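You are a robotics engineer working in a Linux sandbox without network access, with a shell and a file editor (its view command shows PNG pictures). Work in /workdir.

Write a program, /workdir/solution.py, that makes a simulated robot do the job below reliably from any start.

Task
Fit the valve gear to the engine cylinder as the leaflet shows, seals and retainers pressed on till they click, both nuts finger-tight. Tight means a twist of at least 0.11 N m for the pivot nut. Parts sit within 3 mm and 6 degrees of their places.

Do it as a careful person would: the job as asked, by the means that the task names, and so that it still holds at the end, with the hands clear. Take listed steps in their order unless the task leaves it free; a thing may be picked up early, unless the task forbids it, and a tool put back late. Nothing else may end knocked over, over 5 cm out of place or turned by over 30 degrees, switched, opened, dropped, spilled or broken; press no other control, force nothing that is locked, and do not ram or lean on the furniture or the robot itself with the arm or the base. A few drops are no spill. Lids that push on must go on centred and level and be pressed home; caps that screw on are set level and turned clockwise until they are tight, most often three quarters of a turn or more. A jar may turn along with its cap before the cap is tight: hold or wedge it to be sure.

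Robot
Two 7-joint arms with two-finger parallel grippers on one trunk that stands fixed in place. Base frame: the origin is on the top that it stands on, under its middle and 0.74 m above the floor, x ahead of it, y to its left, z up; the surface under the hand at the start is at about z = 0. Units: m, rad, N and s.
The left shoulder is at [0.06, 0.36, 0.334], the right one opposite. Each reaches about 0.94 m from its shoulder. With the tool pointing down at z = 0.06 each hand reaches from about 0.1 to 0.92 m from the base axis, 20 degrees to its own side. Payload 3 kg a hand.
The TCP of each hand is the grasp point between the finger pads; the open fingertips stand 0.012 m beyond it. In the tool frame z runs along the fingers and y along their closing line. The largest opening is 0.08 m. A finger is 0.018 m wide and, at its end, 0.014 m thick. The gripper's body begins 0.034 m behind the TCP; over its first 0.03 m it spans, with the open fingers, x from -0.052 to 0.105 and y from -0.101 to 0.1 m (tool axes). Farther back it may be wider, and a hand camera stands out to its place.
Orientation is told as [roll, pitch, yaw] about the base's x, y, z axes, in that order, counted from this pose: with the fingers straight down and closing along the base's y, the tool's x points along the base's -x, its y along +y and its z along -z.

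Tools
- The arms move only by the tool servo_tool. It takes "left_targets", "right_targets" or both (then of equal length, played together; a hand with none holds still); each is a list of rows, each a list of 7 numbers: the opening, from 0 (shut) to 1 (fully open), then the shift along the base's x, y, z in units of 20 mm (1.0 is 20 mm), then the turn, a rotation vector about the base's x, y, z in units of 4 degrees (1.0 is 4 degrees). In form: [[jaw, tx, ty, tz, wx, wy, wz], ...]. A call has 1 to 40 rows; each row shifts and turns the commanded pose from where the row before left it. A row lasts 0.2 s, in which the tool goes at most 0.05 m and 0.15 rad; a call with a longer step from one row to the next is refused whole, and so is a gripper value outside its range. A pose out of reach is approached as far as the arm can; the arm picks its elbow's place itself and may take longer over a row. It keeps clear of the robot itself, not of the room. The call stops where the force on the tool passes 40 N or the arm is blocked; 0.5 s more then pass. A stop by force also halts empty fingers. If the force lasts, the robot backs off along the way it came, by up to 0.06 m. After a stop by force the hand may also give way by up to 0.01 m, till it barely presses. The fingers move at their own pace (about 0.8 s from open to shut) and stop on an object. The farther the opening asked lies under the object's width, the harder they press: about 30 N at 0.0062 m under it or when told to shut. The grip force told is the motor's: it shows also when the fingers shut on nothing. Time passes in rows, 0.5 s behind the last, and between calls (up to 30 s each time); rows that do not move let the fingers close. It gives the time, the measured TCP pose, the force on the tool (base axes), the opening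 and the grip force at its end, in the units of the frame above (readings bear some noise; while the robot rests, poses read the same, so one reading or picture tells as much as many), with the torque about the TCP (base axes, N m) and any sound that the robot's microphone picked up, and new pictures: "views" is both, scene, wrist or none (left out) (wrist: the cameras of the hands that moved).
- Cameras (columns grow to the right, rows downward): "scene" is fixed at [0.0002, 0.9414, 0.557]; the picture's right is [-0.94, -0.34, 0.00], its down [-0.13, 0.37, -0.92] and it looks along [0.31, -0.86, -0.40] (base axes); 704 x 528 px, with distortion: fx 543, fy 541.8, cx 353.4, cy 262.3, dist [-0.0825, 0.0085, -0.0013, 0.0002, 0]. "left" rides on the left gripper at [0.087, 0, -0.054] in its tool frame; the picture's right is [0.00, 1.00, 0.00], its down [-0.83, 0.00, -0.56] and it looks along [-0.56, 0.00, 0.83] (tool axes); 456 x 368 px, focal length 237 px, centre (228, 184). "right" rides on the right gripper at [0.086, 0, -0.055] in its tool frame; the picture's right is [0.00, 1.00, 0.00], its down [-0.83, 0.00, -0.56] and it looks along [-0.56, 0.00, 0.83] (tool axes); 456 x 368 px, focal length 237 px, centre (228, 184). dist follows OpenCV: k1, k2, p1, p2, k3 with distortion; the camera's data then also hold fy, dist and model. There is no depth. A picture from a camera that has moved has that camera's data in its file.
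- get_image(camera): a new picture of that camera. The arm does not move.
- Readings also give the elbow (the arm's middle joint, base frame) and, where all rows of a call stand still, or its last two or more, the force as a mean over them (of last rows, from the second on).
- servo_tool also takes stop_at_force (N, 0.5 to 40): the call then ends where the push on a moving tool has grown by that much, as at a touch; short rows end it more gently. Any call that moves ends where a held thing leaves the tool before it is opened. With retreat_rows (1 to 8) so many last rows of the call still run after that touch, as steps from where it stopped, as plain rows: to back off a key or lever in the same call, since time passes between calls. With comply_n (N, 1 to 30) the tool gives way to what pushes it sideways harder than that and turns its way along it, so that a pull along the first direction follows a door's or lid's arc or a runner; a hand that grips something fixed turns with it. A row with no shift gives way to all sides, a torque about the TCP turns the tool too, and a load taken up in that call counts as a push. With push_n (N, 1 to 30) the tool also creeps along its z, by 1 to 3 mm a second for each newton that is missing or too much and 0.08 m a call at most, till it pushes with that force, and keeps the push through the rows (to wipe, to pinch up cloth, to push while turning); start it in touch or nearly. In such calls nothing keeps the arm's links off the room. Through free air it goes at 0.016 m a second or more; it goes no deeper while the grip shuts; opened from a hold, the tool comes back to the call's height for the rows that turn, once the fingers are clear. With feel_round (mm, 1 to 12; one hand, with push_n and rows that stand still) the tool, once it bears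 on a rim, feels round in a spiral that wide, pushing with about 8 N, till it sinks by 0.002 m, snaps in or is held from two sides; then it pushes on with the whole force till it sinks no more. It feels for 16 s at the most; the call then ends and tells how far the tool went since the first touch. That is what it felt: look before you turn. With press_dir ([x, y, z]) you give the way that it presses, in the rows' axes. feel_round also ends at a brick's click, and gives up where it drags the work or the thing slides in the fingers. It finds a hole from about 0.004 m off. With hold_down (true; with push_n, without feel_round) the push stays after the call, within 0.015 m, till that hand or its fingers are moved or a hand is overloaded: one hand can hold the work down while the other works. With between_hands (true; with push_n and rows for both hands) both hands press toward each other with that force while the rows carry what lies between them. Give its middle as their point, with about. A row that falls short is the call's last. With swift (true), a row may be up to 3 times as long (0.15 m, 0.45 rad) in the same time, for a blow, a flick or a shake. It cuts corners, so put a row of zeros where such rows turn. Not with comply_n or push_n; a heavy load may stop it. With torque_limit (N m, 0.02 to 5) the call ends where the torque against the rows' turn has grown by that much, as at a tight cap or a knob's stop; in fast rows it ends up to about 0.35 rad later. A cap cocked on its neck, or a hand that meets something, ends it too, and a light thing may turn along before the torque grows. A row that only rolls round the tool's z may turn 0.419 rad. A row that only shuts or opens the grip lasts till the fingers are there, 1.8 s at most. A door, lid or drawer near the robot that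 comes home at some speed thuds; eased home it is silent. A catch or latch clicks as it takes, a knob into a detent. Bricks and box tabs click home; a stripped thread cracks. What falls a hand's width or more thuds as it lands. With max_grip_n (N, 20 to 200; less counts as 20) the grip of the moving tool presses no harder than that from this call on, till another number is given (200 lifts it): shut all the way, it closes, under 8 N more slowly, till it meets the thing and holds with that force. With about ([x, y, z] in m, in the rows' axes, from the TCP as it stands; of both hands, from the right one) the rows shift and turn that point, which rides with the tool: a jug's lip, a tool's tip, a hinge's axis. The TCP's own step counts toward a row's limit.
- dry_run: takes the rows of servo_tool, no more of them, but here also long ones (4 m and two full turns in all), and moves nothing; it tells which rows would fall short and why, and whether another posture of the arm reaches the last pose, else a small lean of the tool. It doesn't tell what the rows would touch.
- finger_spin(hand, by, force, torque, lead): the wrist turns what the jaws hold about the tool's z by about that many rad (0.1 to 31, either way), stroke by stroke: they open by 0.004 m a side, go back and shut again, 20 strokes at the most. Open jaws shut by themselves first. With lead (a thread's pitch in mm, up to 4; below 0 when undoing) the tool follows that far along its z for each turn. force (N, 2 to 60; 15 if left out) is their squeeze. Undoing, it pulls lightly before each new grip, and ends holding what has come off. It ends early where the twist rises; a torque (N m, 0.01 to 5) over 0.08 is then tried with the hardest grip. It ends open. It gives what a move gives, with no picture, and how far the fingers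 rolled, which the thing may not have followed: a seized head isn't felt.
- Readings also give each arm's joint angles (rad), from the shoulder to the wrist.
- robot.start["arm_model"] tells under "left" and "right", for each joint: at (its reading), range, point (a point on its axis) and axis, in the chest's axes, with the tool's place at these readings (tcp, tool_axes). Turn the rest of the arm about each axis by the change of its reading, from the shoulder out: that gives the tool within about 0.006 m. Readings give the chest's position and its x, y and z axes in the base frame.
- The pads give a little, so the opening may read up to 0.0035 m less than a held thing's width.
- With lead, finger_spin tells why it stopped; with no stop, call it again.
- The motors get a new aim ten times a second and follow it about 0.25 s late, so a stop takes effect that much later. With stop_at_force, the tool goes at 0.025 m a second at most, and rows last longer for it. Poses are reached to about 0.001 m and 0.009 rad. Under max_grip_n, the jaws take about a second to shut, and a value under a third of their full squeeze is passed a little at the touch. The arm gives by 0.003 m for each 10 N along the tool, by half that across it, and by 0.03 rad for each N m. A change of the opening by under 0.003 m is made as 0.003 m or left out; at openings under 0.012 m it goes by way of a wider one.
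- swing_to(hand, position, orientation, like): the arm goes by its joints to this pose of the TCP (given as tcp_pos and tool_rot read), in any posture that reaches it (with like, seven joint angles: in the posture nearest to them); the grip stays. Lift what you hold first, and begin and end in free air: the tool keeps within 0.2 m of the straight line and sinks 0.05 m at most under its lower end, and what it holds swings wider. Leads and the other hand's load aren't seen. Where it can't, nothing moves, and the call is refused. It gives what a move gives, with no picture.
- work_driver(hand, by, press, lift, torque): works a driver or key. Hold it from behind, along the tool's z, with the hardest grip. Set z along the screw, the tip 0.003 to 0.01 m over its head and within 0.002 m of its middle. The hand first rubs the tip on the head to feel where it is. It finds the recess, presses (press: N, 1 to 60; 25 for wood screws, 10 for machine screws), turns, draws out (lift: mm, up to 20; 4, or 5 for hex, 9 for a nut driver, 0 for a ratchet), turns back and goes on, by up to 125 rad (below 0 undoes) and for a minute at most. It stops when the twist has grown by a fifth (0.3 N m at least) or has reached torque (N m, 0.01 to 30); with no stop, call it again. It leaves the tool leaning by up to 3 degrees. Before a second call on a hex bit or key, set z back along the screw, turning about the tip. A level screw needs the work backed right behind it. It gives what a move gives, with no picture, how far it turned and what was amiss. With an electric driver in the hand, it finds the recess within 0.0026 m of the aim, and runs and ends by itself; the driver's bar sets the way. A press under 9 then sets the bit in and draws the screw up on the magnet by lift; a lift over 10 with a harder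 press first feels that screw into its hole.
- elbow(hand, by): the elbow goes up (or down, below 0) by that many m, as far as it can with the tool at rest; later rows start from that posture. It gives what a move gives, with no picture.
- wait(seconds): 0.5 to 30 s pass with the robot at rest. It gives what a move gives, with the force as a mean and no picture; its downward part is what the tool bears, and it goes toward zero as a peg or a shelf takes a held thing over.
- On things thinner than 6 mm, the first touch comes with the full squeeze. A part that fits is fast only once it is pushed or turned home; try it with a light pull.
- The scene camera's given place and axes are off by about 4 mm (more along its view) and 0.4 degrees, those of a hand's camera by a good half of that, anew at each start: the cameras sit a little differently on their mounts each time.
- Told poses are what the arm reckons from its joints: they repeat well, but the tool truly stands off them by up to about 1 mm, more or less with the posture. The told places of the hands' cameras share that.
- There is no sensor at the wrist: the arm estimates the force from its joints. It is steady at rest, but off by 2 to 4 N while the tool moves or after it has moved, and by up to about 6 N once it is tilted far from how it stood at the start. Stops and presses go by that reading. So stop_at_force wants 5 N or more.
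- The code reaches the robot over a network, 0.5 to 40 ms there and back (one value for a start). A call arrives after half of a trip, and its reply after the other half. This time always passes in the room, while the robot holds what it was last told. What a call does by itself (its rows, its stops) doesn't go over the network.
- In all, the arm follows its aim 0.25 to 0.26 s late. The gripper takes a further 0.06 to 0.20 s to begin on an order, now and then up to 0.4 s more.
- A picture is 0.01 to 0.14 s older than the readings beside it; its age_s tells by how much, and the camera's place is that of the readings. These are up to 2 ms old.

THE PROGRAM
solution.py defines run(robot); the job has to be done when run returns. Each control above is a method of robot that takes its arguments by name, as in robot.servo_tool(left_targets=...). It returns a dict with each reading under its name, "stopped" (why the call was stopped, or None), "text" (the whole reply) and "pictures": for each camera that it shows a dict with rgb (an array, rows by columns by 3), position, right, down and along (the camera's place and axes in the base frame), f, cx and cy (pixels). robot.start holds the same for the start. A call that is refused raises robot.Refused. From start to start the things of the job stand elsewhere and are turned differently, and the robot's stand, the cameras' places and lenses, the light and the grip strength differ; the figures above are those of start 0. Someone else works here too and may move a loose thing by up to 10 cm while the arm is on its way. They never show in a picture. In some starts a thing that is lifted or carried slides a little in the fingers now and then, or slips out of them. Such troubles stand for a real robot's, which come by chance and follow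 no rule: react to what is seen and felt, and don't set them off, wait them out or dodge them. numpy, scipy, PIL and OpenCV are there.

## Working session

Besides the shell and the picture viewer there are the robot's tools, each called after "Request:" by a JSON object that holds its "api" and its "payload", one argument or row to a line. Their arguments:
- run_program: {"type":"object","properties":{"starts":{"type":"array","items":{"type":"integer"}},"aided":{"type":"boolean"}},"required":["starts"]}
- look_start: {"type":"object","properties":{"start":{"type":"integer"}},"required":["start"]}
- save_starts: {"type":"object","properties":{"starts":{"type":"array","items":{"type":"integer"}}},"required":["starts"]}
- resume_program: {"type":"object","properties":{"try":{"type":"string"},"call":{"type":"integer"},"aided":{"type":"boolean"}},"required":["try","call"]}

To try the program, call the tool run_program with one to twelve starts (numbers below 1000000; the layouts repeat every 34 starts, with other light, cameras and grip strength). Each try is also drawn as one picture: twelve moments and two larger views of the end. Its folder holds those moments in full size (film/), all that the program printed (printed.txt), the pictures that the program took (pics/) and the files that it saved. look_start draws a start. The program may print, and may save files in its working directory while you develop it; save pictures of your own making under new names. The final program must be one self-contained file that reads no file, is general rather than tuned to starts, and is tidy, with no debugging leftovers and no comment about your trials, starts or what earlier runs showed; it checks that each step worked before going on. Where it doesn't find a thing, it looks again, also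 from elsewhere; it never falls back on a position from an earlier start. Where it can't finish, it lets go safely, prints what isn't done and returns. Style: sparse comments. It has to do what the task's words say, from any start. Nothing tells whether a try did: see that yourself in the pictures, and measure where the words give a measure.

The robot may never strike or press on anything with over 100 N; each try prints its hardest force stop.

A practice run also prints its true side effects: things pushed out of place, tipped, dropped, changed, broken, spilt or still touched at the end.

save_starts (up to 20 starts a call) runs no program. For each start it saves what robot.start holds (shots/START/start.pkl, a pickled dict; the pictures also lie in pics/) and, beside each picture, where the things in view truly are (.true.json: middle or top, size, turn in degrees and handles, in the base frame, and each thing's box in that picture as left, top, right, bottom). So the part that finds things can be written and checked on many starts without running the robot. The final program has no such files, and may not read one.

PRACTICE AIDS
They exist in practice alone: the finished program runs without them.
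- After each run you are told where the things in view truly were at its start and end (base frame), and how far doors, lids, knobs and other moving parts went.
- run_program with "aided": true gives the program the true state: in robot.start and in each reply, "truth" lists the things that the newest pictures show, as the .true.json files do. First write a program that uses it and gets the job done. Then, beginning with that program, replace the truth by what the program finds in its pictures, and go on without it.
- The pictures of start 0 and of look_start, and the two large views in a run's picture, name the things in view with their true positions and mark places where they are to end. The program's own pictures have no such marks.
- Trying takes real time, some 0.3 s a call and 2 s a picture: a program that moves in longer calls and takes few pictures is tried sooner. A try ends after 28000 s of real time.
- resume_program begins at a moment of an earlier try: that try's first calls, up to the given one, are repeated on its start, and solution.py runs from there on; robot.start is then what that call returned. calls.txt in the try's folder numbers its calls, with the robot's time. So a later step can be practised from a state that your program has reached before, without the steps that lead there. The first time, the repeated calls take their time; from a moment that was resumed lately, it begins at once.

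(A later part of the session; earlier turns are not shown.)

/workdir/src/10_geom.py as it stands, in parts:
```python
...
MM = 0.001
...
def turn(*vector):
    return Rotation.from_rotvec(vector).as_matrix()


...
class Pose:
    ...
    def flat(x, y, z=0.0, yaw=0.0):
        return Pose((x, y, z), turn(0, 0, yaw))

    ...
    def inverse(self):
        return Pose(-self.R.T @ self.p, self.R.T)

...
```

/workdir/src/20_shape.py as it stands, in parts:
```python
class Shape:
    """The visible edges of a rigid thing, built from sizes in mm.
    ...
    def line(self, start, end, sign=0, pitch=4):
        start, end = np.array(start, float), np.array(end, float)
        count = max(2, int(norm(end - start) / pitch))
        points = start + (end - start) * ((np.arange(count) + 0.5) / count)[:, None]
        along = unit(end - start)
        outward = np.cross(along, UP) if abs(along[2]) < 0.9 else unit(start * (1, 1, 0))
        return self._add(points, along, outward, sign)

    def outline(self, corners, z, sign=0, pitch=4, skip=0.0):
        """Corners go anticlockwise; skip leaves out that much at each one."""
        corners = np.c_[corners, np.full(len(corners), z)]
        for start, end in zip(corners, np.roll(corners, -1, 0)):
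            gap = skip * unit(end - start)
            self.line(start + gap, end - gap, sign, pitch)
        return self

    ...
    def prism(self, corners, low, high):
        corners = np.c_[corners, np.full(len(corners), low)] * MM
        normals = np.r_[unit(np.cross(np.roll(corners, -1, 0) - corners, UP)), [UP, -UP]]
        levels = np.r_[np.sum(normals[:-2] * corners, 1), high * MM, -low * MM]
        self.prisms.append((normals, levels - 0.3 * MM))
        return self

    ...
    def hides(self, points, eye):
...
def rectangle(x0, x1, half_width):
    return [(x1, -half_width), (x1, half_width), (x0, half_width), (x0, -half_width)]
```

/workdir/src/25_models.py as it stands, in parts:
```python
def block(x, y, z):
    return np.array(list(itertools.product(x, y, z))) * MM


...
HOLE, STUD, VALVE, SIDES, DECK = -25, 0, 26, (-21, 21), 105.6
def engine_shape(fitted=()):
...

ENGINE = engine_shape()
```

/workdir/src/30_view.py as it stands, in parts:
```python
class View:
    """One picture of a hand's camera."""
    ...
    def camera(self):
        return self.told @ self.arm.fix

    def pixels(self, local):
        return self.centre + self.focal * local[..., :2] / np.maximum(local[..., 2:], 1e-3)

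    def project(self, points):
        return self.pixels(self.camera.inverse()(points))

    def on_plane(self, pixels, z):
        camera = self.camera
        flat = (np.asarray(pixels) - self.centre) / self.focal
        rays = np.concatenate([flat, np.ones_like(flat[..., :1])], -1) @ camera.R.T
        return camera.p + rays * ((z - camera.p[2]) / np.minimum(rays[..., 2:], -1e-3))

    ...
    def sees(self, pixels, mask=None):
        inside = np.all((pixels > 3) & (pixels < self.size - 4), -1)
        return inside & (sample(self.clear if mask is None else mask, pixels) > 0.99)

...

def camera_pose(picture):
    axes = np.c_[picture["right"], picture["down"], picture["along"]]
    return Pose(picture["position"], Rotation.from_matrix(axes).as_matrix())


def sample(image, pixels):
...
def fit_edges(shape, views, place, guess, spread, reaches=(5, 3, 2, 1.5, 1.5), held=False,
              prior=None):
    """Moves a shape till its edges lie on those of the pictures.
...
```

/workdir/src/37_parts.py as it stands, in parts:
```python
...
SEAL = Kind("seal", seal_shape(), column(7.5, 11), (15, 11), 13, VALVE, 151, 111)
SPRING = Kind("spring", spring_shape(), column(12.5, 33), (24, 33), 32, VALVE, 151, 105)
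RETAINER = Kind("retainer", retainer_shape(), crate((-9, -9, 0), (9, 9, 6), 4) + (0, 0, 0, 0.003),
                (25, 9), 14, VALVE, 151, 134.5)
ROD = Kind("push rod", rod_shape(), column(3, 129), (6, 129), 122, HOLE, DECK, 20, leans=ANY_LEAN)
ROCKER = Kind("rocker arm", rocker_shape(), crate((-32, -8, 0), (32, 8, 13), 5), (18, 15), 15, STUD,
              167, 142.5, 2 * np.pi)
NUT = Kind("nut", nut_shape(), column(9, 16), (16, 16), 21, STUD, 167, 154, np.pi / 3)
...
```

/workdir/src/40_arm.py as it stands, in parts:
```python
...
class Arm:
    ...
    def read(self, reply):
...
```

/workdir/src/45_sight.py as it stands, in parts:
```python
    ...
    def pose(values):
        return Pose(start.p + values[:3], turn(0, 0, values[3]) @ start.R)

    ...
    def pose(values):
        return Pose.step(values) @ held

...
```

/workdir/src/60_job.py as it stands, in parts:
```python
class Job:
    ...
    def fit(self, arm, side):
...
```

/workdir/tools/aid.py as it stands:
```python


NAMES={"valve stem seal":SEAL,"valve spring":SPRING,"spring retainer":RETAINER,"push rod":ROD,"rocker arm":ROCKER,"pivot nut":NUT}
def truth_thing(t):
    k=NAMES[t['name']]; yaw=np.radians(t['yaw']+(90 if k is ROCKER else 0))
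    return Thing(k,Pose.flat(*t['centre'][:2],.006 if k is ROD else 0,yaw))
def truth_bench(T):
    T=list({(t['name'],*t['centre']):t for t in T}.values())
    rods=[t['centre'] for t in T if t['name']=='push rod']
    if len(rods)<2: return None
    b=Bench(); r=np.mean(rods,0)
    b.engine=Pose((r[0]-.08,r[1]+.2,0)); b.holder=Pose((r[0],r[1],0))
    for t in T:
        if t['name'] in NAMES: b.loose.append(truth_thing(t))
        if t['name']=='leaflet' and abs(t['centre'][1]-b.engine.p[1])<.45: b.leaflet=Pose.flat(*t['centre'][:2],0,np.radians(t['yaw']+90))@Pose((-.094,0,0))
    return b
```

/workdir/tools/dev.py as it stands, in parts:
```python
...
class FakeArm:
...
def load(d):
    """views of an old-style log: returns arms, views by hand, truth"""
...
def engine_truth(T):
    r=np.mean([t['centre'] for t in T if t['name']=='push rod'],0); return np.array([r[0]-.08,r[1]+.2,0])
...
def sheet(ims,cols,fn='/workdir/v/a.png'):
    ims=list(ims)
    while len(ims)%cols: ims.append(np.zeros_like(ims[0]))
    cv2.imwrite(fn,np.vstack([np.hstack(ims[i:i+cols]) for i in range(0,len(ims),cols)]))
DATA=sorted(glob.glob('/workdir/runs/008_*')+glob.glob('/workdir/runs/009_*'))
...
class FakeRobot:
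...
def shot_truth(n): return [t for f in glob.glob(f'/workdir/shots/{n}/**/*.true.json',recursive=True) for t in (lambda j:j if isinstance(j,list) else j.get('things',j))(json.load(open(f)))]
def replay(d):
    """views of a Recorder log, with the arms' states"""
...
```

View /workdir/v/a.png

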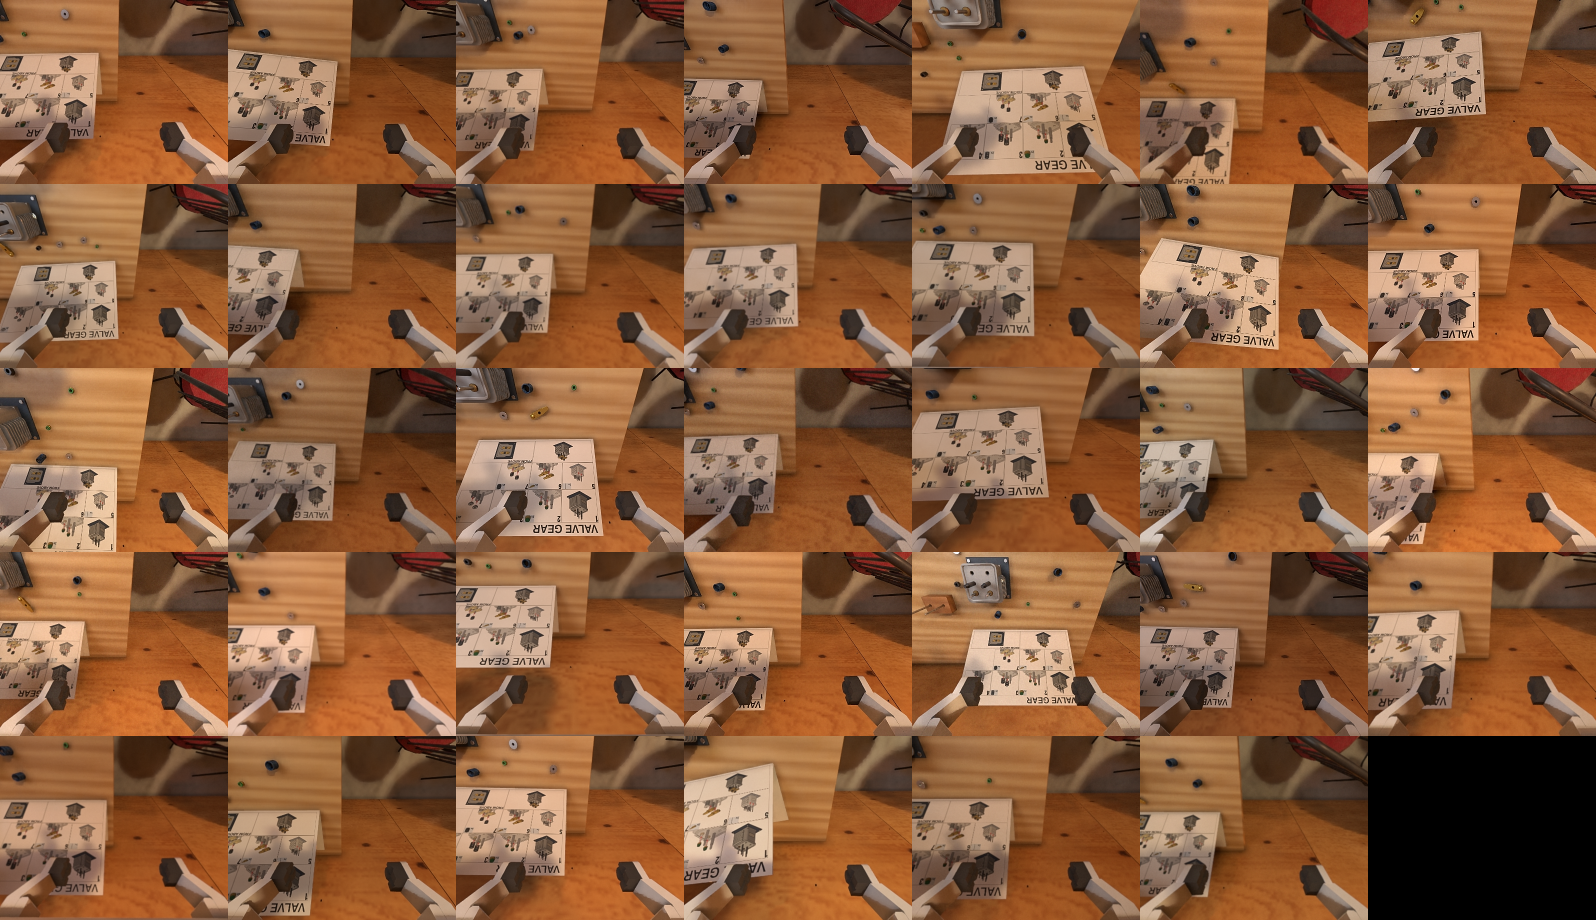

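```bash
cd /workdir && cat >> tools/dev.py <<'E'
def survey_set(d):
    """(views that look at the bench from afar, truth list, engine place) for either log format"""
    if os.path.exists(d+'/log.pkl'):
        arms,V,T=load(d); return V['left']+V['right'],T,engine_truth(T)
    arms,V,log=replay(d); T=list({(t['name'],*t['centre']):t for v in V if v.i<53 for t in v.truth}.values())
    return [v for v in V if v.i<53],T,engine_truth(list({round(t['centre'][1],2):t for t in T if t['name']=='push rod'}.values()))
SETS=DATA+sorted(glob.glob('/workdir/runs/020_*'))
E
cat > /tmp/s4.py <<'E'
exec(open('/workdir/tools/dev.py').read())
for d in SETS[:3]+SETS[-1:]:
    V,T,E=survey_set(d); print(d,len(V),E,[(v.arm.name[0],round(v.camera.p[2],2)) for v in V])
def tint(v):
    log=np.log(v.smooth+8); c=np.dstack([log[...,1]-log[...,0],log[...,2]-log[...,1],log.mean(-1)])
    grid=np.dstack(np.meshgrid(np.arange(v.size[0]),np.arange(v.size[1])))
    P=v.on_plane(grid,0); m=(v.clear>0)&(P[...,0]>.1)&(P[...,0]<.55)&(c[...,0]<-.15)&(c[...,1]<-.25)
    wood=np.median(c[m],0)
    like=((np.abs(c-wood)<(.13,.2,.8)).all(-1)&(v.clear>0)).astype(np.float32)
    loc=(cv2.GaussianBlur(c*like[...,None],(0,0),10)+.01*wood)/(cv2.GaussianBlur(like,(0,0),10)[...,None]+.01)
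    return c-loc,wood
rows={}
for d in SETS:
    V,T,E=survey_set(d); W=[]
    for v in V:
        if v.camera.p[2]<.28: continue
        t,w=tint(v); W.append(w)
        for o in v.truth or []:
            if o['name'] in NAMES:
                k=NAMES[o['name']]; th=truth_thing(o)
                pts={SEAL:[(4.8*np.cos(a),4.8*np.sin(a),11) for a in np.arange(0,6.2,.8)],SPRING:[(10.5*np.cos(a),10.5*np.sin(a),31) for a in np.arange(0,6.2,.8)],RETAINER:[(8*np.cos(a),8*np.sin(a),9) for a in np.arange(0,6.2,.8)],NUT:[(6*np.cos(a),6*np.sin(a),16) for a in np.arange(0,6.2,.8)],ROCKER:[(x,0,12) for x in(-15,-10,10,15,20)],ROD:[(0,0,z) for z in range(70,120,10)]}[k]
                px=v.project(th.pose(np.array(pts)*MM))
                if v.sees(px).all() and not ENGINE.hides(np.array([th.middle-E]),v.camera.p-E)[0]: rows.setdefault(k.name,[]).append(np.median(sample(t.astype(np.float32),px),0))
    print(d[-8:],np.min(W,0),np.max(W,0))
for k,r in rows.items(): print(k,len(r)); print(np.percentile(r,[2,10,25,50,75,90,98],axis=0).T)
E
OMP_NUM_THREADS=1 python3 /tmp/s4.py
```

```text
/workdir/runs/008_start1 20 [0.34 0.08 0.  ] [('l', np.float64(0.5)), ('l', np.float64(0.35)), ('l', np.float64(0.35)), ('l', np.float64(0.35)), ('l', np.float64(0.35)), ('l', np.float64(0.3)), ('l', np.float64(0.25)), ('l', np.float64(0.25)), ('l', np.float64(0.25)), ('l', np.float64(0.27)), ('l', np.float64(0.24)), ('r', np.float64(0.5)), ('r', np.float64(0.35)), ('r', np.float64(0.35)), ('r', np.float64(0.3)), ('r', np.float64(0.25)), ('r', np.float64(0.25)), ('r', np.float64(0.25)), ('r', np.float64(0.27)), ('r', np.float64(0.24))]
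/workdir/runs/008_start4 14 [0.34 0.38 0.  ] [('l', np.float64(0.5)), ('l', np.float64(0.35)), ('l', np.float64(0.35)), ('l', np.float64(0.35)), ('l', np.float64(0.35)), ('l', np.float64(0.3)), ('l', np.float64(0.25)), ('l', np.float64(0.25)), ('l', np.float64(0.25)), ('l', np.float64(0.27)), ('l', np.float64(0.24)), ('r', np.float64(0.5)), ('r', np.float64(0.35)), ('r', np.float64(0.35))]
/workdir/runs/009_start0 20 [0.34 0.08 0.  ] [('l', np.float64(0.5)), ('l', np.float64(0.35)), ('l', np.float64(0.35)), ('l', np.float64(0.35)), ('l', np.float64(0.35)), ('l', np.float64(0.3)), ('l', np.float64(0.25)), ('l', np.float64(0.25)), ('l', np.float64(0.25)), ('l', np.float64(0.27)), ('l', np.float64(0.24)), ('r', np.float64(0.5)), ('r', np.float64(0.35)), ('r', np.float64(0.35)), ('r', np.float64(0.3)), ('r', np.float64(0.25)), ('r', np.float64(0.25)), ('r', np.float64(0.25)), ('r', np.float64(0.27)), ('r', np.float64(0.24))]
/workdir/runs/020_start55 20 [0.34 0.13 0.  ] [('l', np.float64(0.5)), ('l', np.float64(0.5)), ('l', np.float64(0.31)), ('l', np.float64(0.29)), ('l', np.float64(0.29)), ('l', np.float64(0.29)), ('l', np.float64(0.28)), ('l', np.float64(0.33)), ('l', np.float64(0.33)), ('l', np.float64(0.33)), ('l', np.float64(0.33)), ('r', np.float64(0.31)), ('r', np.float64(0.29)), ('r', np.float64(0.29)), ('r', np.float64(0.29)), ('r', np.float64(0.28)), ('r', np.float64(0.33)), ('r', np.float64(0.33)), ('r', np.float64(0.33)), ('r', np.float64(0.33))]
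8_start1 [-0.35 -0.45  4.56] [-0.29 -0.34  4.79]
8_start4 [-0.38 -0.5   4.73] [-0.27 -0.37  4.97]
9_start0 [-0.41 -0.45  4.58] [-0.35 -0.37  4.91]
_start12 [-0.36 -0.45  4.55] [-0.31 -0.36  5.  ]
_start16 [-0.35 -0.42  4.62] [-0.29 -0.33  4.89]
_start17 [-0.34 -0.41  4.65] [-0.32 -0.34  4.78]
_start18 [-0.44 -0.44  4.46] [-0.35 -0.38  4.77]
9_start2 [-0.36 -0.47  4.66] [-0.34 -0.39  4.87]
_start25 [-0.37 -0.47  4.72] [-0.27 -0.38  4.96]
_start31 [-0.35 -0.45  4.76] [-0.3  -0.36  4.93]
9_start6 [-0.35 -0.44  4.65] [-0.3  -0.4   4.77]
9_start8 [-0.38 -0.43  4.69] [-0.3  -0.35  4.85]
_start34 [-0.4  -0.52  4.5 ] [-0.31 -0.4   5.08]
_start55 [-0.37 -0.49  4.52] [-0.27 -0.35  5.01]
spring 190
[[ 0.04  0.09  0.14  0.2   0.27  0.33  0.37]
 [ 0.16  0.23  0.29  0.37  0.43  0.48  0.55]
 [-0.99 -0.86 -0.7  -0.59 -0.47 -0.36 -0.21]]
rocker arm 177
[[-0.2  -0.16 -0.12 -0.01  0.1   0.19  0.25]
 [-0.85 -0.71 -0.62 -0.43 -0.33 -0.23  0.07]
 [-0.53 -0.36 -0.22 -0.    0.31  0.48  0.58]]
seal 224
[[ 0.11  0.17  0.24  0.34  0.46  0.57  0.64]
 [-0.34 -0.25 -0.18 -0.13 -0.09 -0.04  0.01]
 [-0.89 -0.65 -0.53 -0.42 -0.31 -0.23 -0.07]]
retainer 209
[[-0.03 -0.01  0.02  0.08  0.21  0.25  0.29]
 [ 0.03  0.08  0.13  0.19  0.27  0.32  0.36]
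 [-0.23 -0.15 -0.05  0.11  0.41  0.6   0.74]]
nut 158
[[-0.01  0.02  0.05  0.1   0.16  0.18  0.2 ]
 [ 0.05  0.11  0.16  0.21  0.26  0.29  0.31]
 [-1.06 -0.86 -0.67 -0.49 -0.36 -0.23 -0.12]]
push rod 114
[[-0.1  -0.07 -0.05 -0.01  0.01  0.03  0.05]
 [-0.19 -0.11 -0.07 -0.02  0.    0.02  0.06]
 [-0.53 -0.42 -0.29 -0.2  -0.15 -0.07  0.03]]
```

```bash
cd /workdir && cat > /tmp/s5.py <<'E'
exec(open('/workdir/tools/dev.py').read())
R=[]
for n in range(34):
    T=shot_truth(n); b=truth_bench(T)
    if b and b.leaflet: R.append([*(b.leaflet.p-b.engine.p)[:2]*1000,np.degrees(b.leaflet.yaw)])
R=np.array(R); print(len(R),R.min(0),R.max(0))
V,T,E=survey_set(SETS[-1])
for t in T:
    if t['name'] not in NAMES: print(t['name'],np.round((t['centre']-E)*1000),t.get('size'),t.get('yaw'))
ims=[]
for d in SETS:
    V,T,E=survey_set(d)
    v=[v for v in V if v.camera.p[2]>.45]
    ims+= [w.rgb[...,::-1].astype(np.uint8) for w in v[:2]]
sheet(ims[:12],4)
E
OMP_NUM_THREADS=1 python3 /tmp/s5.py
```

```text
34 [147.73  -8.64 -10.  ] [200.   203.32  11.  ]
gear cover [  55. -930.   23.] [0.175, 0.076, 0.045] -90.0
cluster gear [ -75. -890.   16.] [0.055, 0.055, 0.032] -90.0
leaflet [ 284. -730.  133.] [0.42, 0.193, 0.265] -90.0
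gear case [ -45. -730.   36.] [0.175, 0.076, 0.071] -90.0
leaflet [293.  28. 133.] [0.42, 0.193, 0.265] -91.0
drive pulley [ -75. -430.    8.] [0.048, 0.048, 0.015] -90.0
dowel pin [  32. -455.   23.] [0.01, 0.01, 0.021] -90.0
input shaft [  85. -455.   52.] [0.027, 0.027, 0.091] -90.0
bronze bushing [ -90. -494.    6.] [0.022, 0.022, 0.012] -90.0
idler shaft [  85. -515.   33.] [0.01, 0.01, 0.055] -90.0
```

View /workdir/v/a.png

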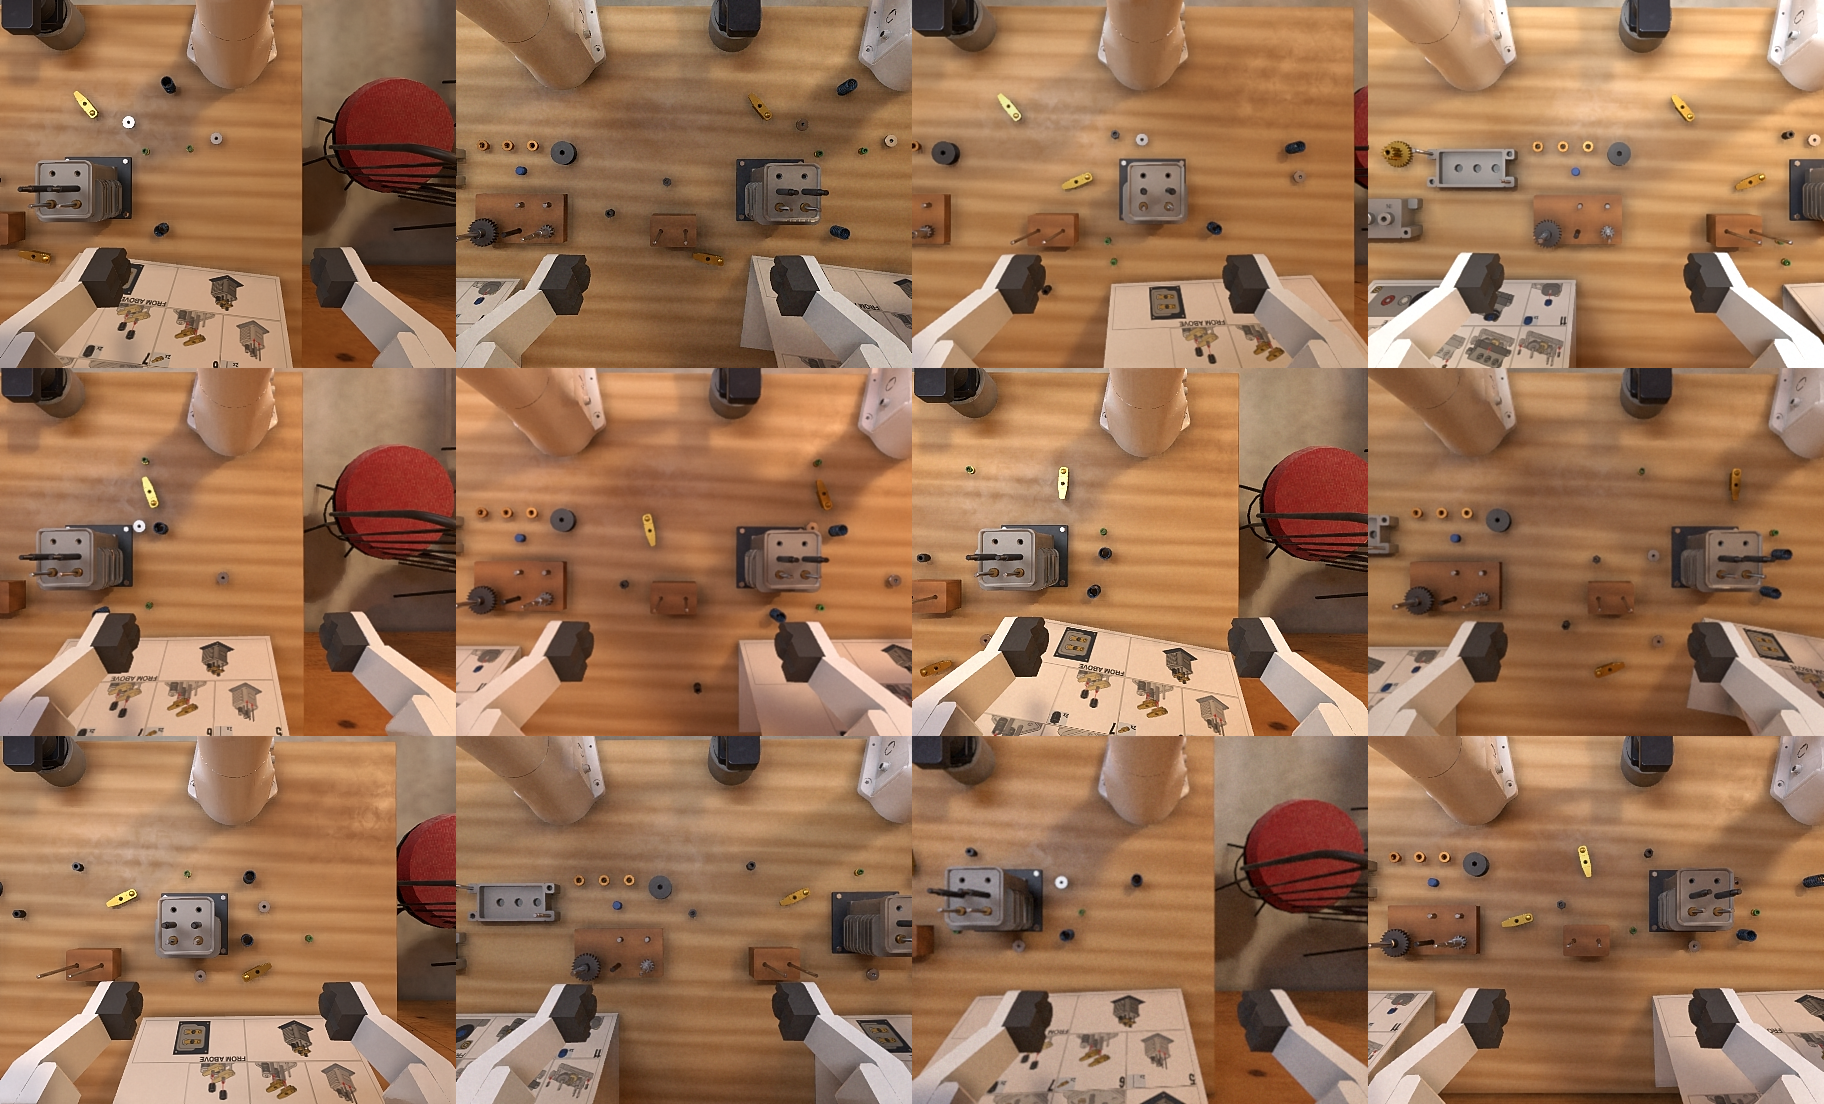

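```bash
cd /workdir && python3 - <<'E'
import re
p='src/30_view.py'; s=open(p).read()
s=s.replace('''    def pixels(self, local):''','''    @functools.cached_property
    def tint(self):
        """How much greener, bluer and lighter each pixel is than the wood round it, in logs."""
        red, green, blue = cv2.split(np.log(self.smooth + 8))
        colour = np.dstack([green - red, blue - green, (red + green + blue) / 3])
        ahead = self.on_plane(np.dstack(np.meshgrid(*map(np.arange, self.size))), 0)[..., 0]
        warm = (self.clear > 0) & (colour[..., 0] < -0.18) & (colour[..., 1] < -0.27)
        likely = warm & (ahead > 0.05) & (ahead < 0.6)
        wood = np.median(colour[likely] if likely.sum() > 2000 else colour.reshape(-1, 3), 0)
        for reach, spread in ((25, (0.12, 0.15, 0.8)), (10, (0.07, 0.09, 0.45))):
            alike = np.float32(np.all(np.abs(colour - wood) < spread, -1) * self.clear)
            wood = (cv2.GaussianBlur(colour * alike[..., None], (0, 0), reach) + 0.02 * wood) \\
                / (cv2.GaussianBlur(alike, (0, 0), reach)[..., None] + 0.02)
        return np.float32(colour - wood)

    def pixels(self, local):''')
open(p,'w').write(s)
E
cat > /tmp/s6.py <<'E'
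exec(open('/workdir/tools/dev.py').read())
ims=[]
for d in (SETS[2],SETS[3],SETS[6],SETS[-1]):
    V,T,E=survey_set(d)
    for v in [v for v in V if v.camera.p[2]>.45][1:2]+[V[2]]:
        t=v.tint
        ims+=[v.rgb[...,::-1].astype(np.uint8),np.clip(128+np.dstack([t[...,1]*350,t[...,0]*350,t[...,2]*100]),0,255).astype(np.uint8)]
sheet(ims,4)
E
OMP_NUM_THREADS=1 python3 /tmp/s6.py
```

```text
(no output)
```

View /workdir/v/a.png

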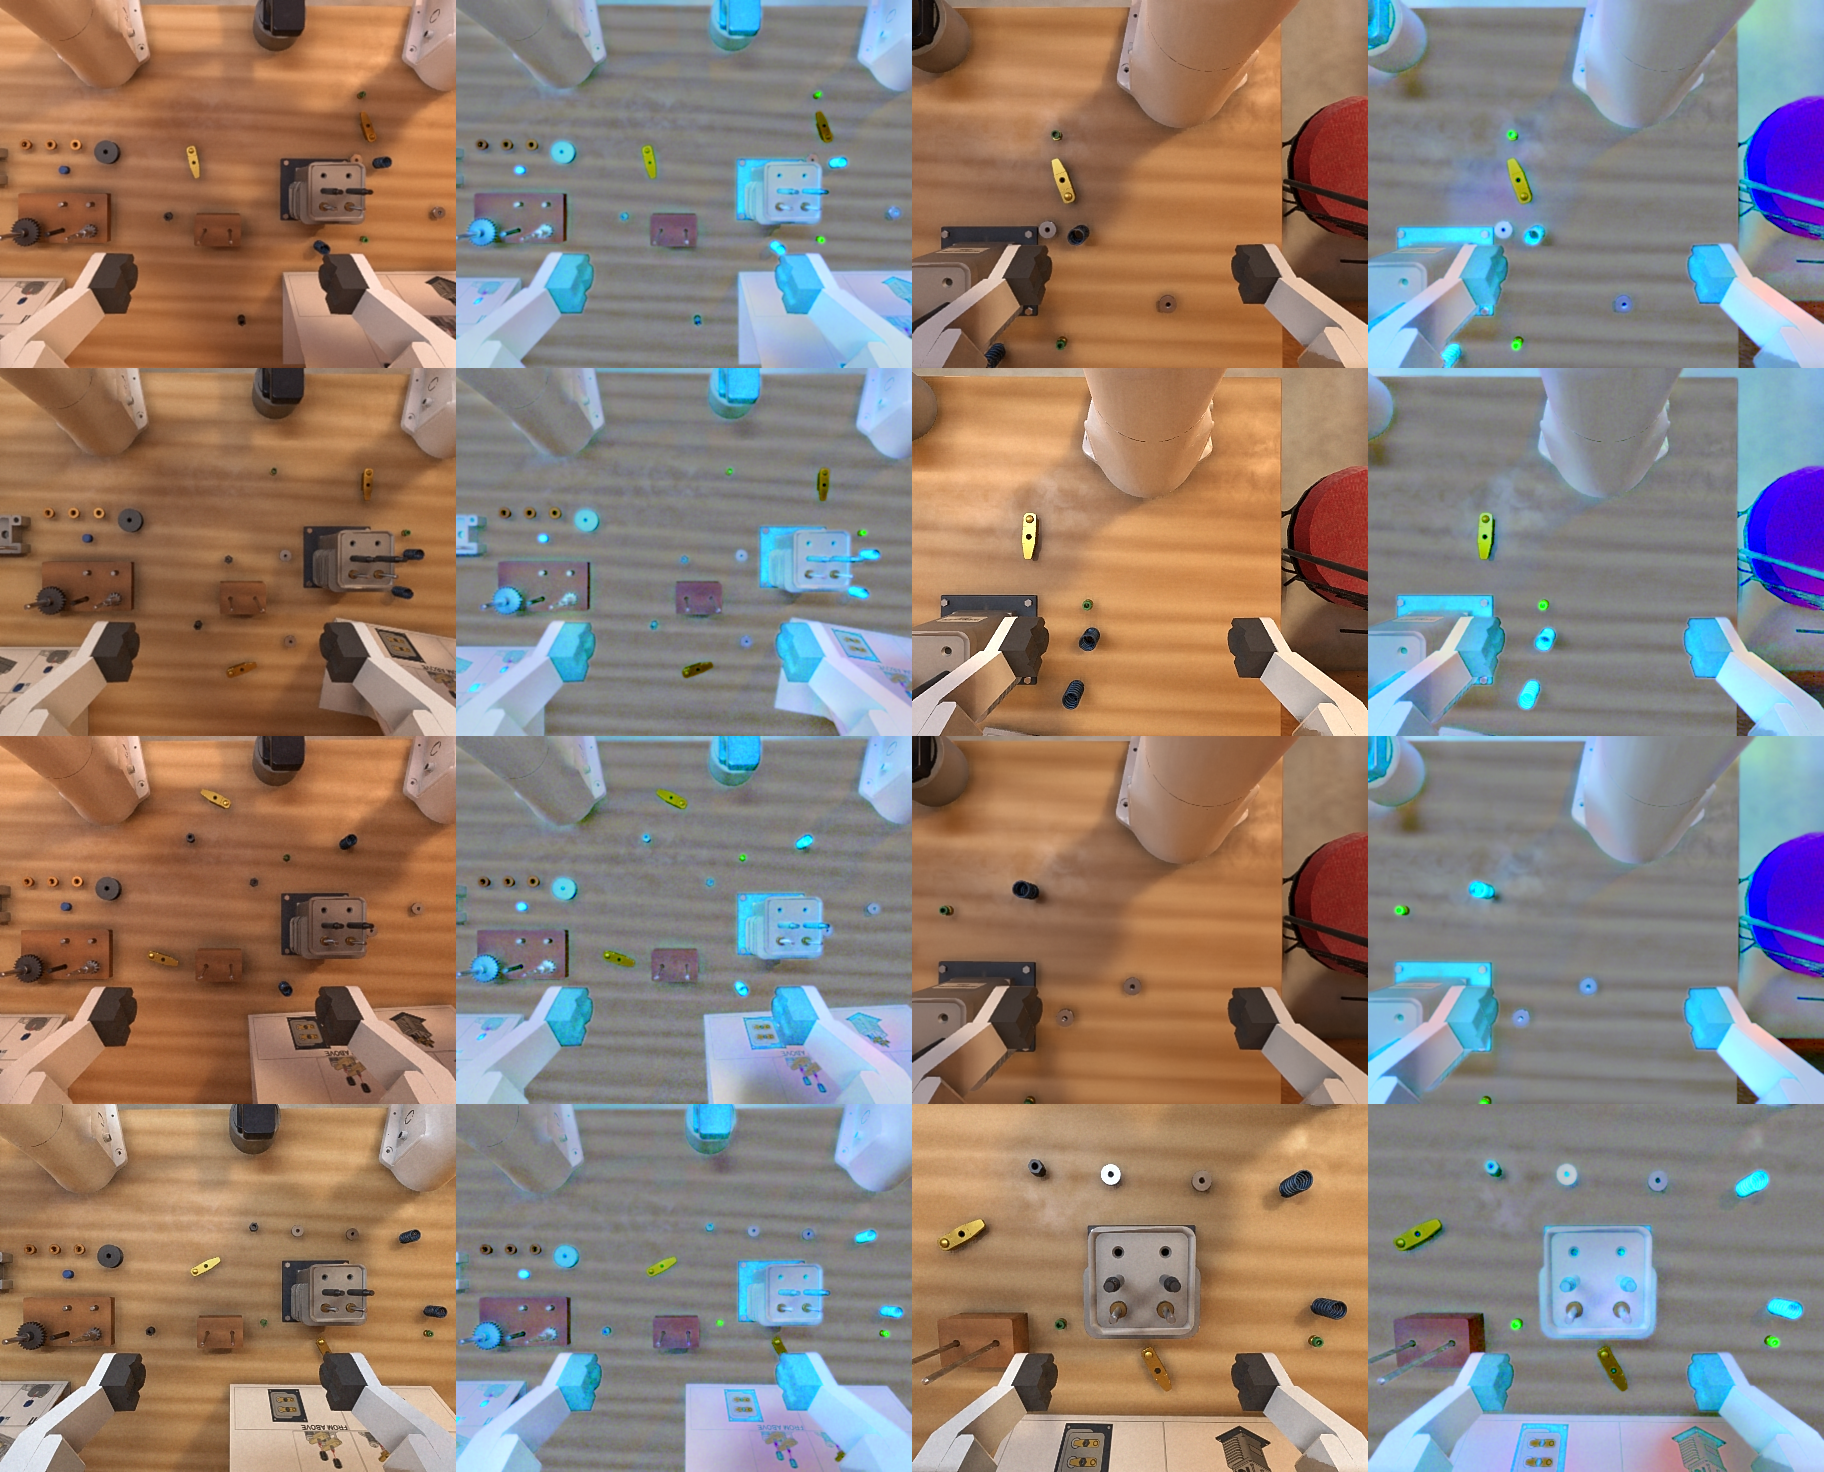

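```bash
cd /workdir && python3 - <<'E'
p='src/30_view.py'; s=open(p).read()
s=s.replace('''    @functools.cached_property
    def tint(self):
        """How much greener, bluer and lighter each pixel is than the wood round it, in logs."""
''','''    def tint(self):
        """How much greener, bluer and lighter each pixel is than the wood round it, in logs."""
''')
s=s.replace('''        return np.float32(colour - wood)
''','''        return cv2.split(np.float32(colour - wood))

    @functools.cached_property
    def paints(self):
        """How plainly each pixel shows each of the colours that matter, from 0 to 1."""
        green, blue, light = self.tint()
        paints = {"pale": ramp(blue, 0.05, 0.15), "brown": ramp(0.5 * blue - green, 0.04, 0.1) * ramp(green, -0.02, -0.06),
                  "green": ramp(np.minimum(green + 0.3 * blue, green - blue), 0.08, 0.2) * ramp(light, 0.1, -0.1),
                  "brass": ramp(blue, -0.1, -0.25),
                  "dark": ramp(blue + green, 0.05, 0.2) * ramp(light, -0.2, -0.45) * ramp(blue, -0.03, 0.05),
                  "steel": ramp(blue + 0.2 * np.maximum(light, 0), 0.04, 0.12) * ramp(light, -0.5, -0.25)}
        paints["any"] = np.max([*paints.values(), ramp(light, -0.55, -0.8)], 0)
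        return paints
''')
s=s.replace('''def camera_pose(picture):''','''def ramp(values, start, end):
    return np.clip((values - start) / (end - start), 0, 1)


def camera_pose(picture):''')
open(p,'w').write(s)
p='src/25_models.py'; s=open(p).read()
s=s.replace('''ENGINE = engine_shape()''','''def holder_shape():
    shape = Shape().outline(rectangle(-29, 29, 45), 41, 0, 5, 3).outline(rectangle(-29, 29, 45), 0, 1, 5, 3)
    return shape.prism(rectangle(-29, 29, 45), 0, 41)


def on_leaflet(across, up):
    """The leaflet's frame stands at the middle of its foot line, with x toward its back."""
    return np.stack(np.broadcast_arrays(0.577 * np.array(up), across, up), -1).reshape(-1, 3)


def leaflet_shape():
    corners = on_leaflet((-211, -211, 211, 211), (262, 0, 0, 262))
    return functools.reduce(lambda shape, ends: shape.line(*ends, -1, 8), zip(corners, corners[1:]), Shape())


ENGINE, HOLDER, LEAFLET = engine_shape(), holder_shape(), leaflet_shape()''')
open(p,'w').write(s)
E
cat > src/46_find.py <<'E'


def likeliest(views, paint, inside, outside, low, high, yaws, pitch):
    """The three poses at which the points inside best show the paint, and those outside don't."""
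    xs, ys = (np.arange(a, b, pitch) for a, b in zip(low, high))
    places = np.stack(np.meshgrid(xs, ys, [0.0], indexing="ij"), -1)
    merit = np.zeros((len(yaws), len(xs), len(ys)))
    for (index, yaw), view in itertools.product(enumerate(yaws), views):
        for points, sign in ((inside, 1), (outside, -1)):
            pixels = view.project(places + points @ turn(0, 0, yaw).T)
            merit[index] += sign * np.mean((sample(view.paints[paint], pixels) - 0.5) * view.sees(pixels), -1)
    peaks = np.argwhere(merit == ndimage.maximum_filter(merit, (3, 9, 9)))
    peaks = sorted(peaks, key=lambda peak: -merit[tuple(peak)])[:3]
    return [Pose.flat(xs[i], ys[j], 0, yaws[k]) for k, i, j in peaks]


def best_placed(shape, views, guesses, least):
    """The guess, refined, that the pictures bear out best; None if they bear out none."""
    fits = [fit_edges(shape, views, lambda values, view: view.camera.inverse() @ Pose.flat(*values),
                      (*guess.p, guess.yaw), (0.01, 0.01, 0.001, 0.05), (7, 5, 4, 3, 2, 2)) for guess in guesses]
    values, support = max(fits, key=lambda fit: fit[1].sum())
    best_placed.last = [fit[1].round(2) for fit in fits]
    return Pose.flat(*values) if support.max() > least else None


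def fence(x, y, z):
    """Points round a rectangle with these half sizes (mm)."""
    points = block(np.linspace(-x, x, 5), np.linspace(-y, y, 5), (z,))
    return points[np.any(np.abs(points[:, :2]) > (0.99 * x * MM, 0.99 * y * MM), 1)]


def find_engine(views):
    guesses = likeliest(views, "pale", np.r_[fence(42, 43, DECK), fence(59, 64, 5)],
                        np.r_[fence(73, 78, 0), fence(90, 95, 0)], (0.2, -0.3), (0.55, 0.6), (-0.1, 0, 0.1), 0.005)
    return best_placed(ENGINE, views, guesses, 0.25)


def find_holder(views, engine):
    guesses = likeliest(views, "brown", np.r_[fence(24, 40, 41), fence(12, 20, 41)], fence(42, 58, 20),
                        engine.p[:2] - (0.2, 0.36), engine.p[:2] + (0.2, 0.36), (-0.15, 0, 0.15), 0.005)
    return best_placed(HOLDER, views, guesses[:1], 0.25)


def find_leaflet(views, engine):
    along, up = np.linspace(-200, 200, 9), np.array([[30], [90], [150]])
    inside = np.r_[on_leaflet(along, 7), on_leaflet((-201, 201), up)] * MM
    outside = np.r_[block((-10,), along, (0,)), on_leaflet((-222, 222), up) * MM]
    guesses = likeliest(views, "pale", inside, outside, engine.p[:2] + (0.09, -0.25), engine.p[:2] + (0.28, 0.3),
                        np.arange(-0.28, 0.29, 0.04), 0.008)
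    return best_placed(LEAFLET, views, guesses, 0.25)
E
cat > /tmp/s7.py <<'E'
exec(open('/workdir/tools/dev.py').read())
import time
for d in SETS:
    V,T,E=survey_set(d); b=truth_bench([t for t in T]) or None
    lf=[t for t in T if t['name']=='leaflet' and abs(t['centre'][1]-E[1])<.45][0]; LF=Pose.flat(*lf['centre'][:2],0,np.radians(lf['yaw']+90))@Pose((-.094,0,0))
    H=[v for v in V if v.camera.p[2]>.45]
    t0=time.time(); e=find_engine(H); s1=best_placed.last; t1=time.time(); h=find_holder(H,e); s2=best_placed.last; t2=time.time(); l=find_leaflet(H,e); s3=best_placed.last; t3=time.time()
    f=lambda p,q,y:None if p is None else np.round([*(p.p-q)*1000,np.degrees(p.yaw-y)],1)
    print(d[-8:],f(e,E,0),*s1[:2],'|',f(h,E+(.08,-.2,0),0),*s2,'|',f(l,LF.p,LF.yaw),*s3[:2])
print(t1-t0,t2-t1,t3-t2)
E
OMP_NUM_THREADS=1 python3 /tmp/s7.py
```

```text
8_start1 [-0.4 -2.3  2.1  0.1] [0.81 0.28] [0.15 0.04] | [ 0.9 -3.1  0.3 -0.3] [0.84 0.44] | [  3.3 -10.6  -0.1   0.6] [0.62 0.14] [0.54 0.  ]
8_start4 [ 0.4 -3.9 -0.8  0.4] [0.75 0.52] [0.1  0.32] | [-1.7 -3.1  0.7 -0.4] [0.66 0.51] | [-0.8  4.1 -0.1 -0.9] [0.19 0.46] [0.11 0.19]
9_start0 [ 1.  -0.3 -1.2 -0.3] [0.25 0.75] [0.48 0.12] | [-1.1 -0.8 -0.3 -0.3] [0.33 0.49] | [-1.1 -5.2 -0.  -0.1] [0.59 0.01] [0.33 0.15]
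_start12 [-2.2 -0.2 -0.5 -0.2] [0.86 0.2 ] [0.2  0.28] | [-4.  -0.3 -0.1 -3. ] [0.79 0.26] | [17.1 70.8 -0.   0.9] [0.34 0.14] [0.46 0.35]
_start16 [-2.8  1.6 -2.2 -0.4] [0.79 0.68] [0.14 0.21] | [-3.6  2.  -1.   0.5] [0.85 0.52] | [ 2.1  7.3  0.  -0.5] [0.67 0.09] [0.65 0.08]
_start17 [ 0.4 -0.3  2.3  0.1] [0.6  0.82] [0.31 0.46] | [-0.3 -4.2  0.2 -0. ] [0.58 0.41] | [ -0.1 130.6   0.    0.2] [0.26 0.43] [0.12 0.36]
_start18 [-1.  -0.5  0.4 -0.1] [0.22 0.71] [0.16 0.23] | [-1.3 -3.4  0.1  0.5] [0.57 0.33] | [ 1.7 -9.2  0.  -1.1] [0.32 0.19] [0.13 0.09]
9_start2 [-0.8 -2.2  0.6 -0.1] [0.71 0.75] [0.03 0.09] | [-3.1 15.8  0.1 -0.6] [0.13 0.38] | [  2.6 107.3   0.1   0.8] [0.13 0.31] [0.1  0.37]
_start25 [1.9 1.2 0.8 0.3] [0.78 0.5 ] [0.22 0.1 ] | [-1.4  2.4  0.7  0.1] [0.52 0.67] | [ 7.2 -2.7  0.  -0.3] [0.56 0.39] [0.49 0.38]
_start31 [-1.1  1.   3.5 -0.1] [0.72 0.65] [0.17 0.14] | [-1.8 -1.   0.2 -0.1] [0.6  0.42] | None [0.08 0.19] [0.14 0.21]
9_start6 [ 1.3 -0.8  0.5  0.2] [0.82 0.47] [0.4  0.25] | [-0.7 -0.6  0.3 -3.1] [0.8  0.46] | [ 12.7 -52.    0.    1.3] [0.31 0.2 ] [0.39 0.2 ]
9_start8 [-0.4  2.9  0.9 -0. ] [0.68 0.83] [0.29 0.32] | [-0.4  1.8 -0.4 -0.1] [0.56 0.6 ] | [ 6.3 -6.2  0.   0.8] [0.4  0.33] [0.16 0.29]
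_start34 [ 0.5  2.4 -1.1  0.4] [0.67 0.77] [0.17 0.02] | [ 0.2  3.3 -0.3 -3. ] [0.52 0.42] | [  2.5 115.3   0.1  -0.3] [0.25 0.18] [0.07 0.08]
_start55 [-0.4  2.6 -2.3  0.3] [0.73 0.81] [0.16 0.09] | [-1.   3.9 -0.4 -1.7] [0.62 0.63] | [2.9 7.1 0.3 0.3] [0.61 0.43] [0.44 0.32]
0.5528693199157715 0.24782204627990723 0.14888238906860352
```

```bash
cd /workdir && python3 - <<'E'
p='src/46_find.py'; s=open(p).read()
s=s.replace('''        for points, sign in ((inside, 1), (outside, -1)):
            pixels = view.project(places + points @ turn(0, 0, yaw).T)
            merit[index] += sign * np.mean((sample(view.paints[paint], pixels) - 0.5) * view.sees(pixels), -1)
''','''        for points, wanted in ((inside, 1), (outside, 0)):
            pixels = view.project(places + points @ turn(0, 0, yaw).T)
            misfit = np.abs(sample(view.paints[paint], pixels) - wanted)
            merit[index] += np.mean((0.2 + 0.3 * wanted - misfit) * view.sees(pixels), -1)
''')
s=s.replace('''    along, up = np.linspace(-200, 200, 9), np.array([[30], [90], [150]])
    inside = np.r_[on_leaflet(along, 7), on_leaflet((-201, 201), up)] * MM
    outside = np.r_[block((-10,), along, (0,)), on_leaflet((-222, 222), up) * MM]
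''','''    along = np.linspace(-203, 203, 21)
    inside = np.r_[on_leaflet(along, 7), on_leaflet((-203, 203), np.c_[20:200:30])] * MM
    outside = np.r_[block((-10,), along[::2], (0,)), block((6,), (-280, -250, -235, -222, 222, 235, 250, 280), (5,))]
''')
s=s.replace("best_placed(LEAFLET, views, guesses, 0.25)","best_placed(LEAFLET, views, guesses[:1], 0.2)")
open(p,'w').write(s)
E
cat >> tools/dev.py <<'E'
def start_views(d):
    st=pickle.load(open(d+'/rec.pkl','rb'))[0] if os.path.exists(d+'/rec.pkl') else FakeRobot(int(d.split('start')[-1])).start
    return [View(st['pictures'][h],FakeArm(st,h)) for h in('left','right')]
E
sed -i 's/l=find_leaflet(H,e)/l=find_leaflet(H+start_views(d),e)/; s/h=find_holder(H,e)/h=find_holder([v for v in V if v.camera.p[2]>.31],e)/; s/print(d\[-8:\],f(e,E,0),\*s1\[:2\],/print(d[-8:],/' /tmp/s7.py; OMP_NUM_THREADS=1 python3 /tmp/s7.py
```

```text
8_start1 | [ 0.9 -1.8  1.8 -0.3] [0.69 0.   0.   0.09 0.34 0.6  0.66 0.39] | [  2.7 -13.3   0.1   0.4] [0.37 0.08 0.72 0.04]
8_start4 | [ 1.3 -2.6  0.6 -0.7] [0.34 0.   0.   0.73 0.53 0.68 0.61 0.45] | [ 6.2 -8.1 -0.1  0.6] [0.06 0.33 0.47 0.3 ]
9_start0 | [-0.8 -0.7 -0.8 -0.6] [0.5  0.   0.   0.32 0.42 0.56 0.33 0.37] | [-0.4 -9.8 -0.2  0. ] [0.36 0.02 0.63 0.08]
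_start12 | [-0.8 -0.8 -0.5 -0.1] [0.47 0.   0.   0.68 0.66 0.48 0.29 0.42] | [ 2.  -6.6  0.1 -0.3] [0.79 0.   0.64 0.  ]
_start16 | [-2.   1.5 -1.7  0.6] [0.6  0.   0.   0.7  0.53 0.58 0.6  0.21] | [ 3.1 -4.9  0.4 -0.6] [0.52 0.14 0.64 0.14]
_start17 | [0.  0.1 1.4 0.1] [0.28 0.   0.   0.64 0.36 0.49 0.55 0.5 ] | [  3.7 -10.8   0.2   0.9] [0.03 0.21 0.23 0.25]
_start18 | [-1.1 -3.   0.5 -0.5] [0.57 0.   0.   0.7  0.37 0.35 0.38 0.1 ] | [ 2.9 -7.4  0.2 -0.5] [0.12 0.19 0.32 0.22]
9_start2 | [-1.6 -2.1  0.2 -0.2] [0.87 0.   0.   0.76 0.46 0.49 0.6  0.24] | [ 2.3  3.2  0.3 -0. ] [0.08 0.21 0.19 0.23]
_start25 | [2.1 2.5 0.2 0. ] [0.7  0.   0.   0.8  0.63 0.39 0.51 0.29] | [ 8.2  6.4 -0.1 -0.6] [0.44 0.16 0.37 0.06]
_start31 | [-1.7  1.   2.6  0. ] [0.59 0.   0.   0.31 0.49 0.67 0.35 0.27] | [-1.5  0.1  0.  -0.3] [0.01 0.02 0.26 0.14]
9_start6 | [-0.3 -0.6 -0.3 -0.9] [0.67 0.   0.   0.63 0.58 0.55 0.5  0.35] | [  3.8 -10.5   0.2   0.2] [0.28 0.16 0.68 0.26]
9_start8 | [-0.1  2.1 -1.2 -0.3] [0.76 0.   0.   0.24 0.45 0.43 0.35 0.43] | [ 3.8  5.1  1.2 -0.2] [0.17 0.45 0.16 0.41]
_start34 | [ 0.7  2.2 -1.6  0.6] [0.52 0.56 0.56 0.   0.   0.61 0.33 0.06 0.01 0.28 0.09 0.09] | [-5.6 -6.   0.2 -0.4] [0.15 0.01 0.41 0.09]
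_start55 | [-0.4  3.5 -1.1 -0.3] [0.62 0.53 0.53 0.   0.   0.48 0.46 0.27 0.04 0.13 0.17 0.02] | [ 6.   8.2  0.9 -0.6] [0.3  0.28 0.27 0.1 ]
0.5500223636627197 2.154254674911499 0.5214574337005615
```

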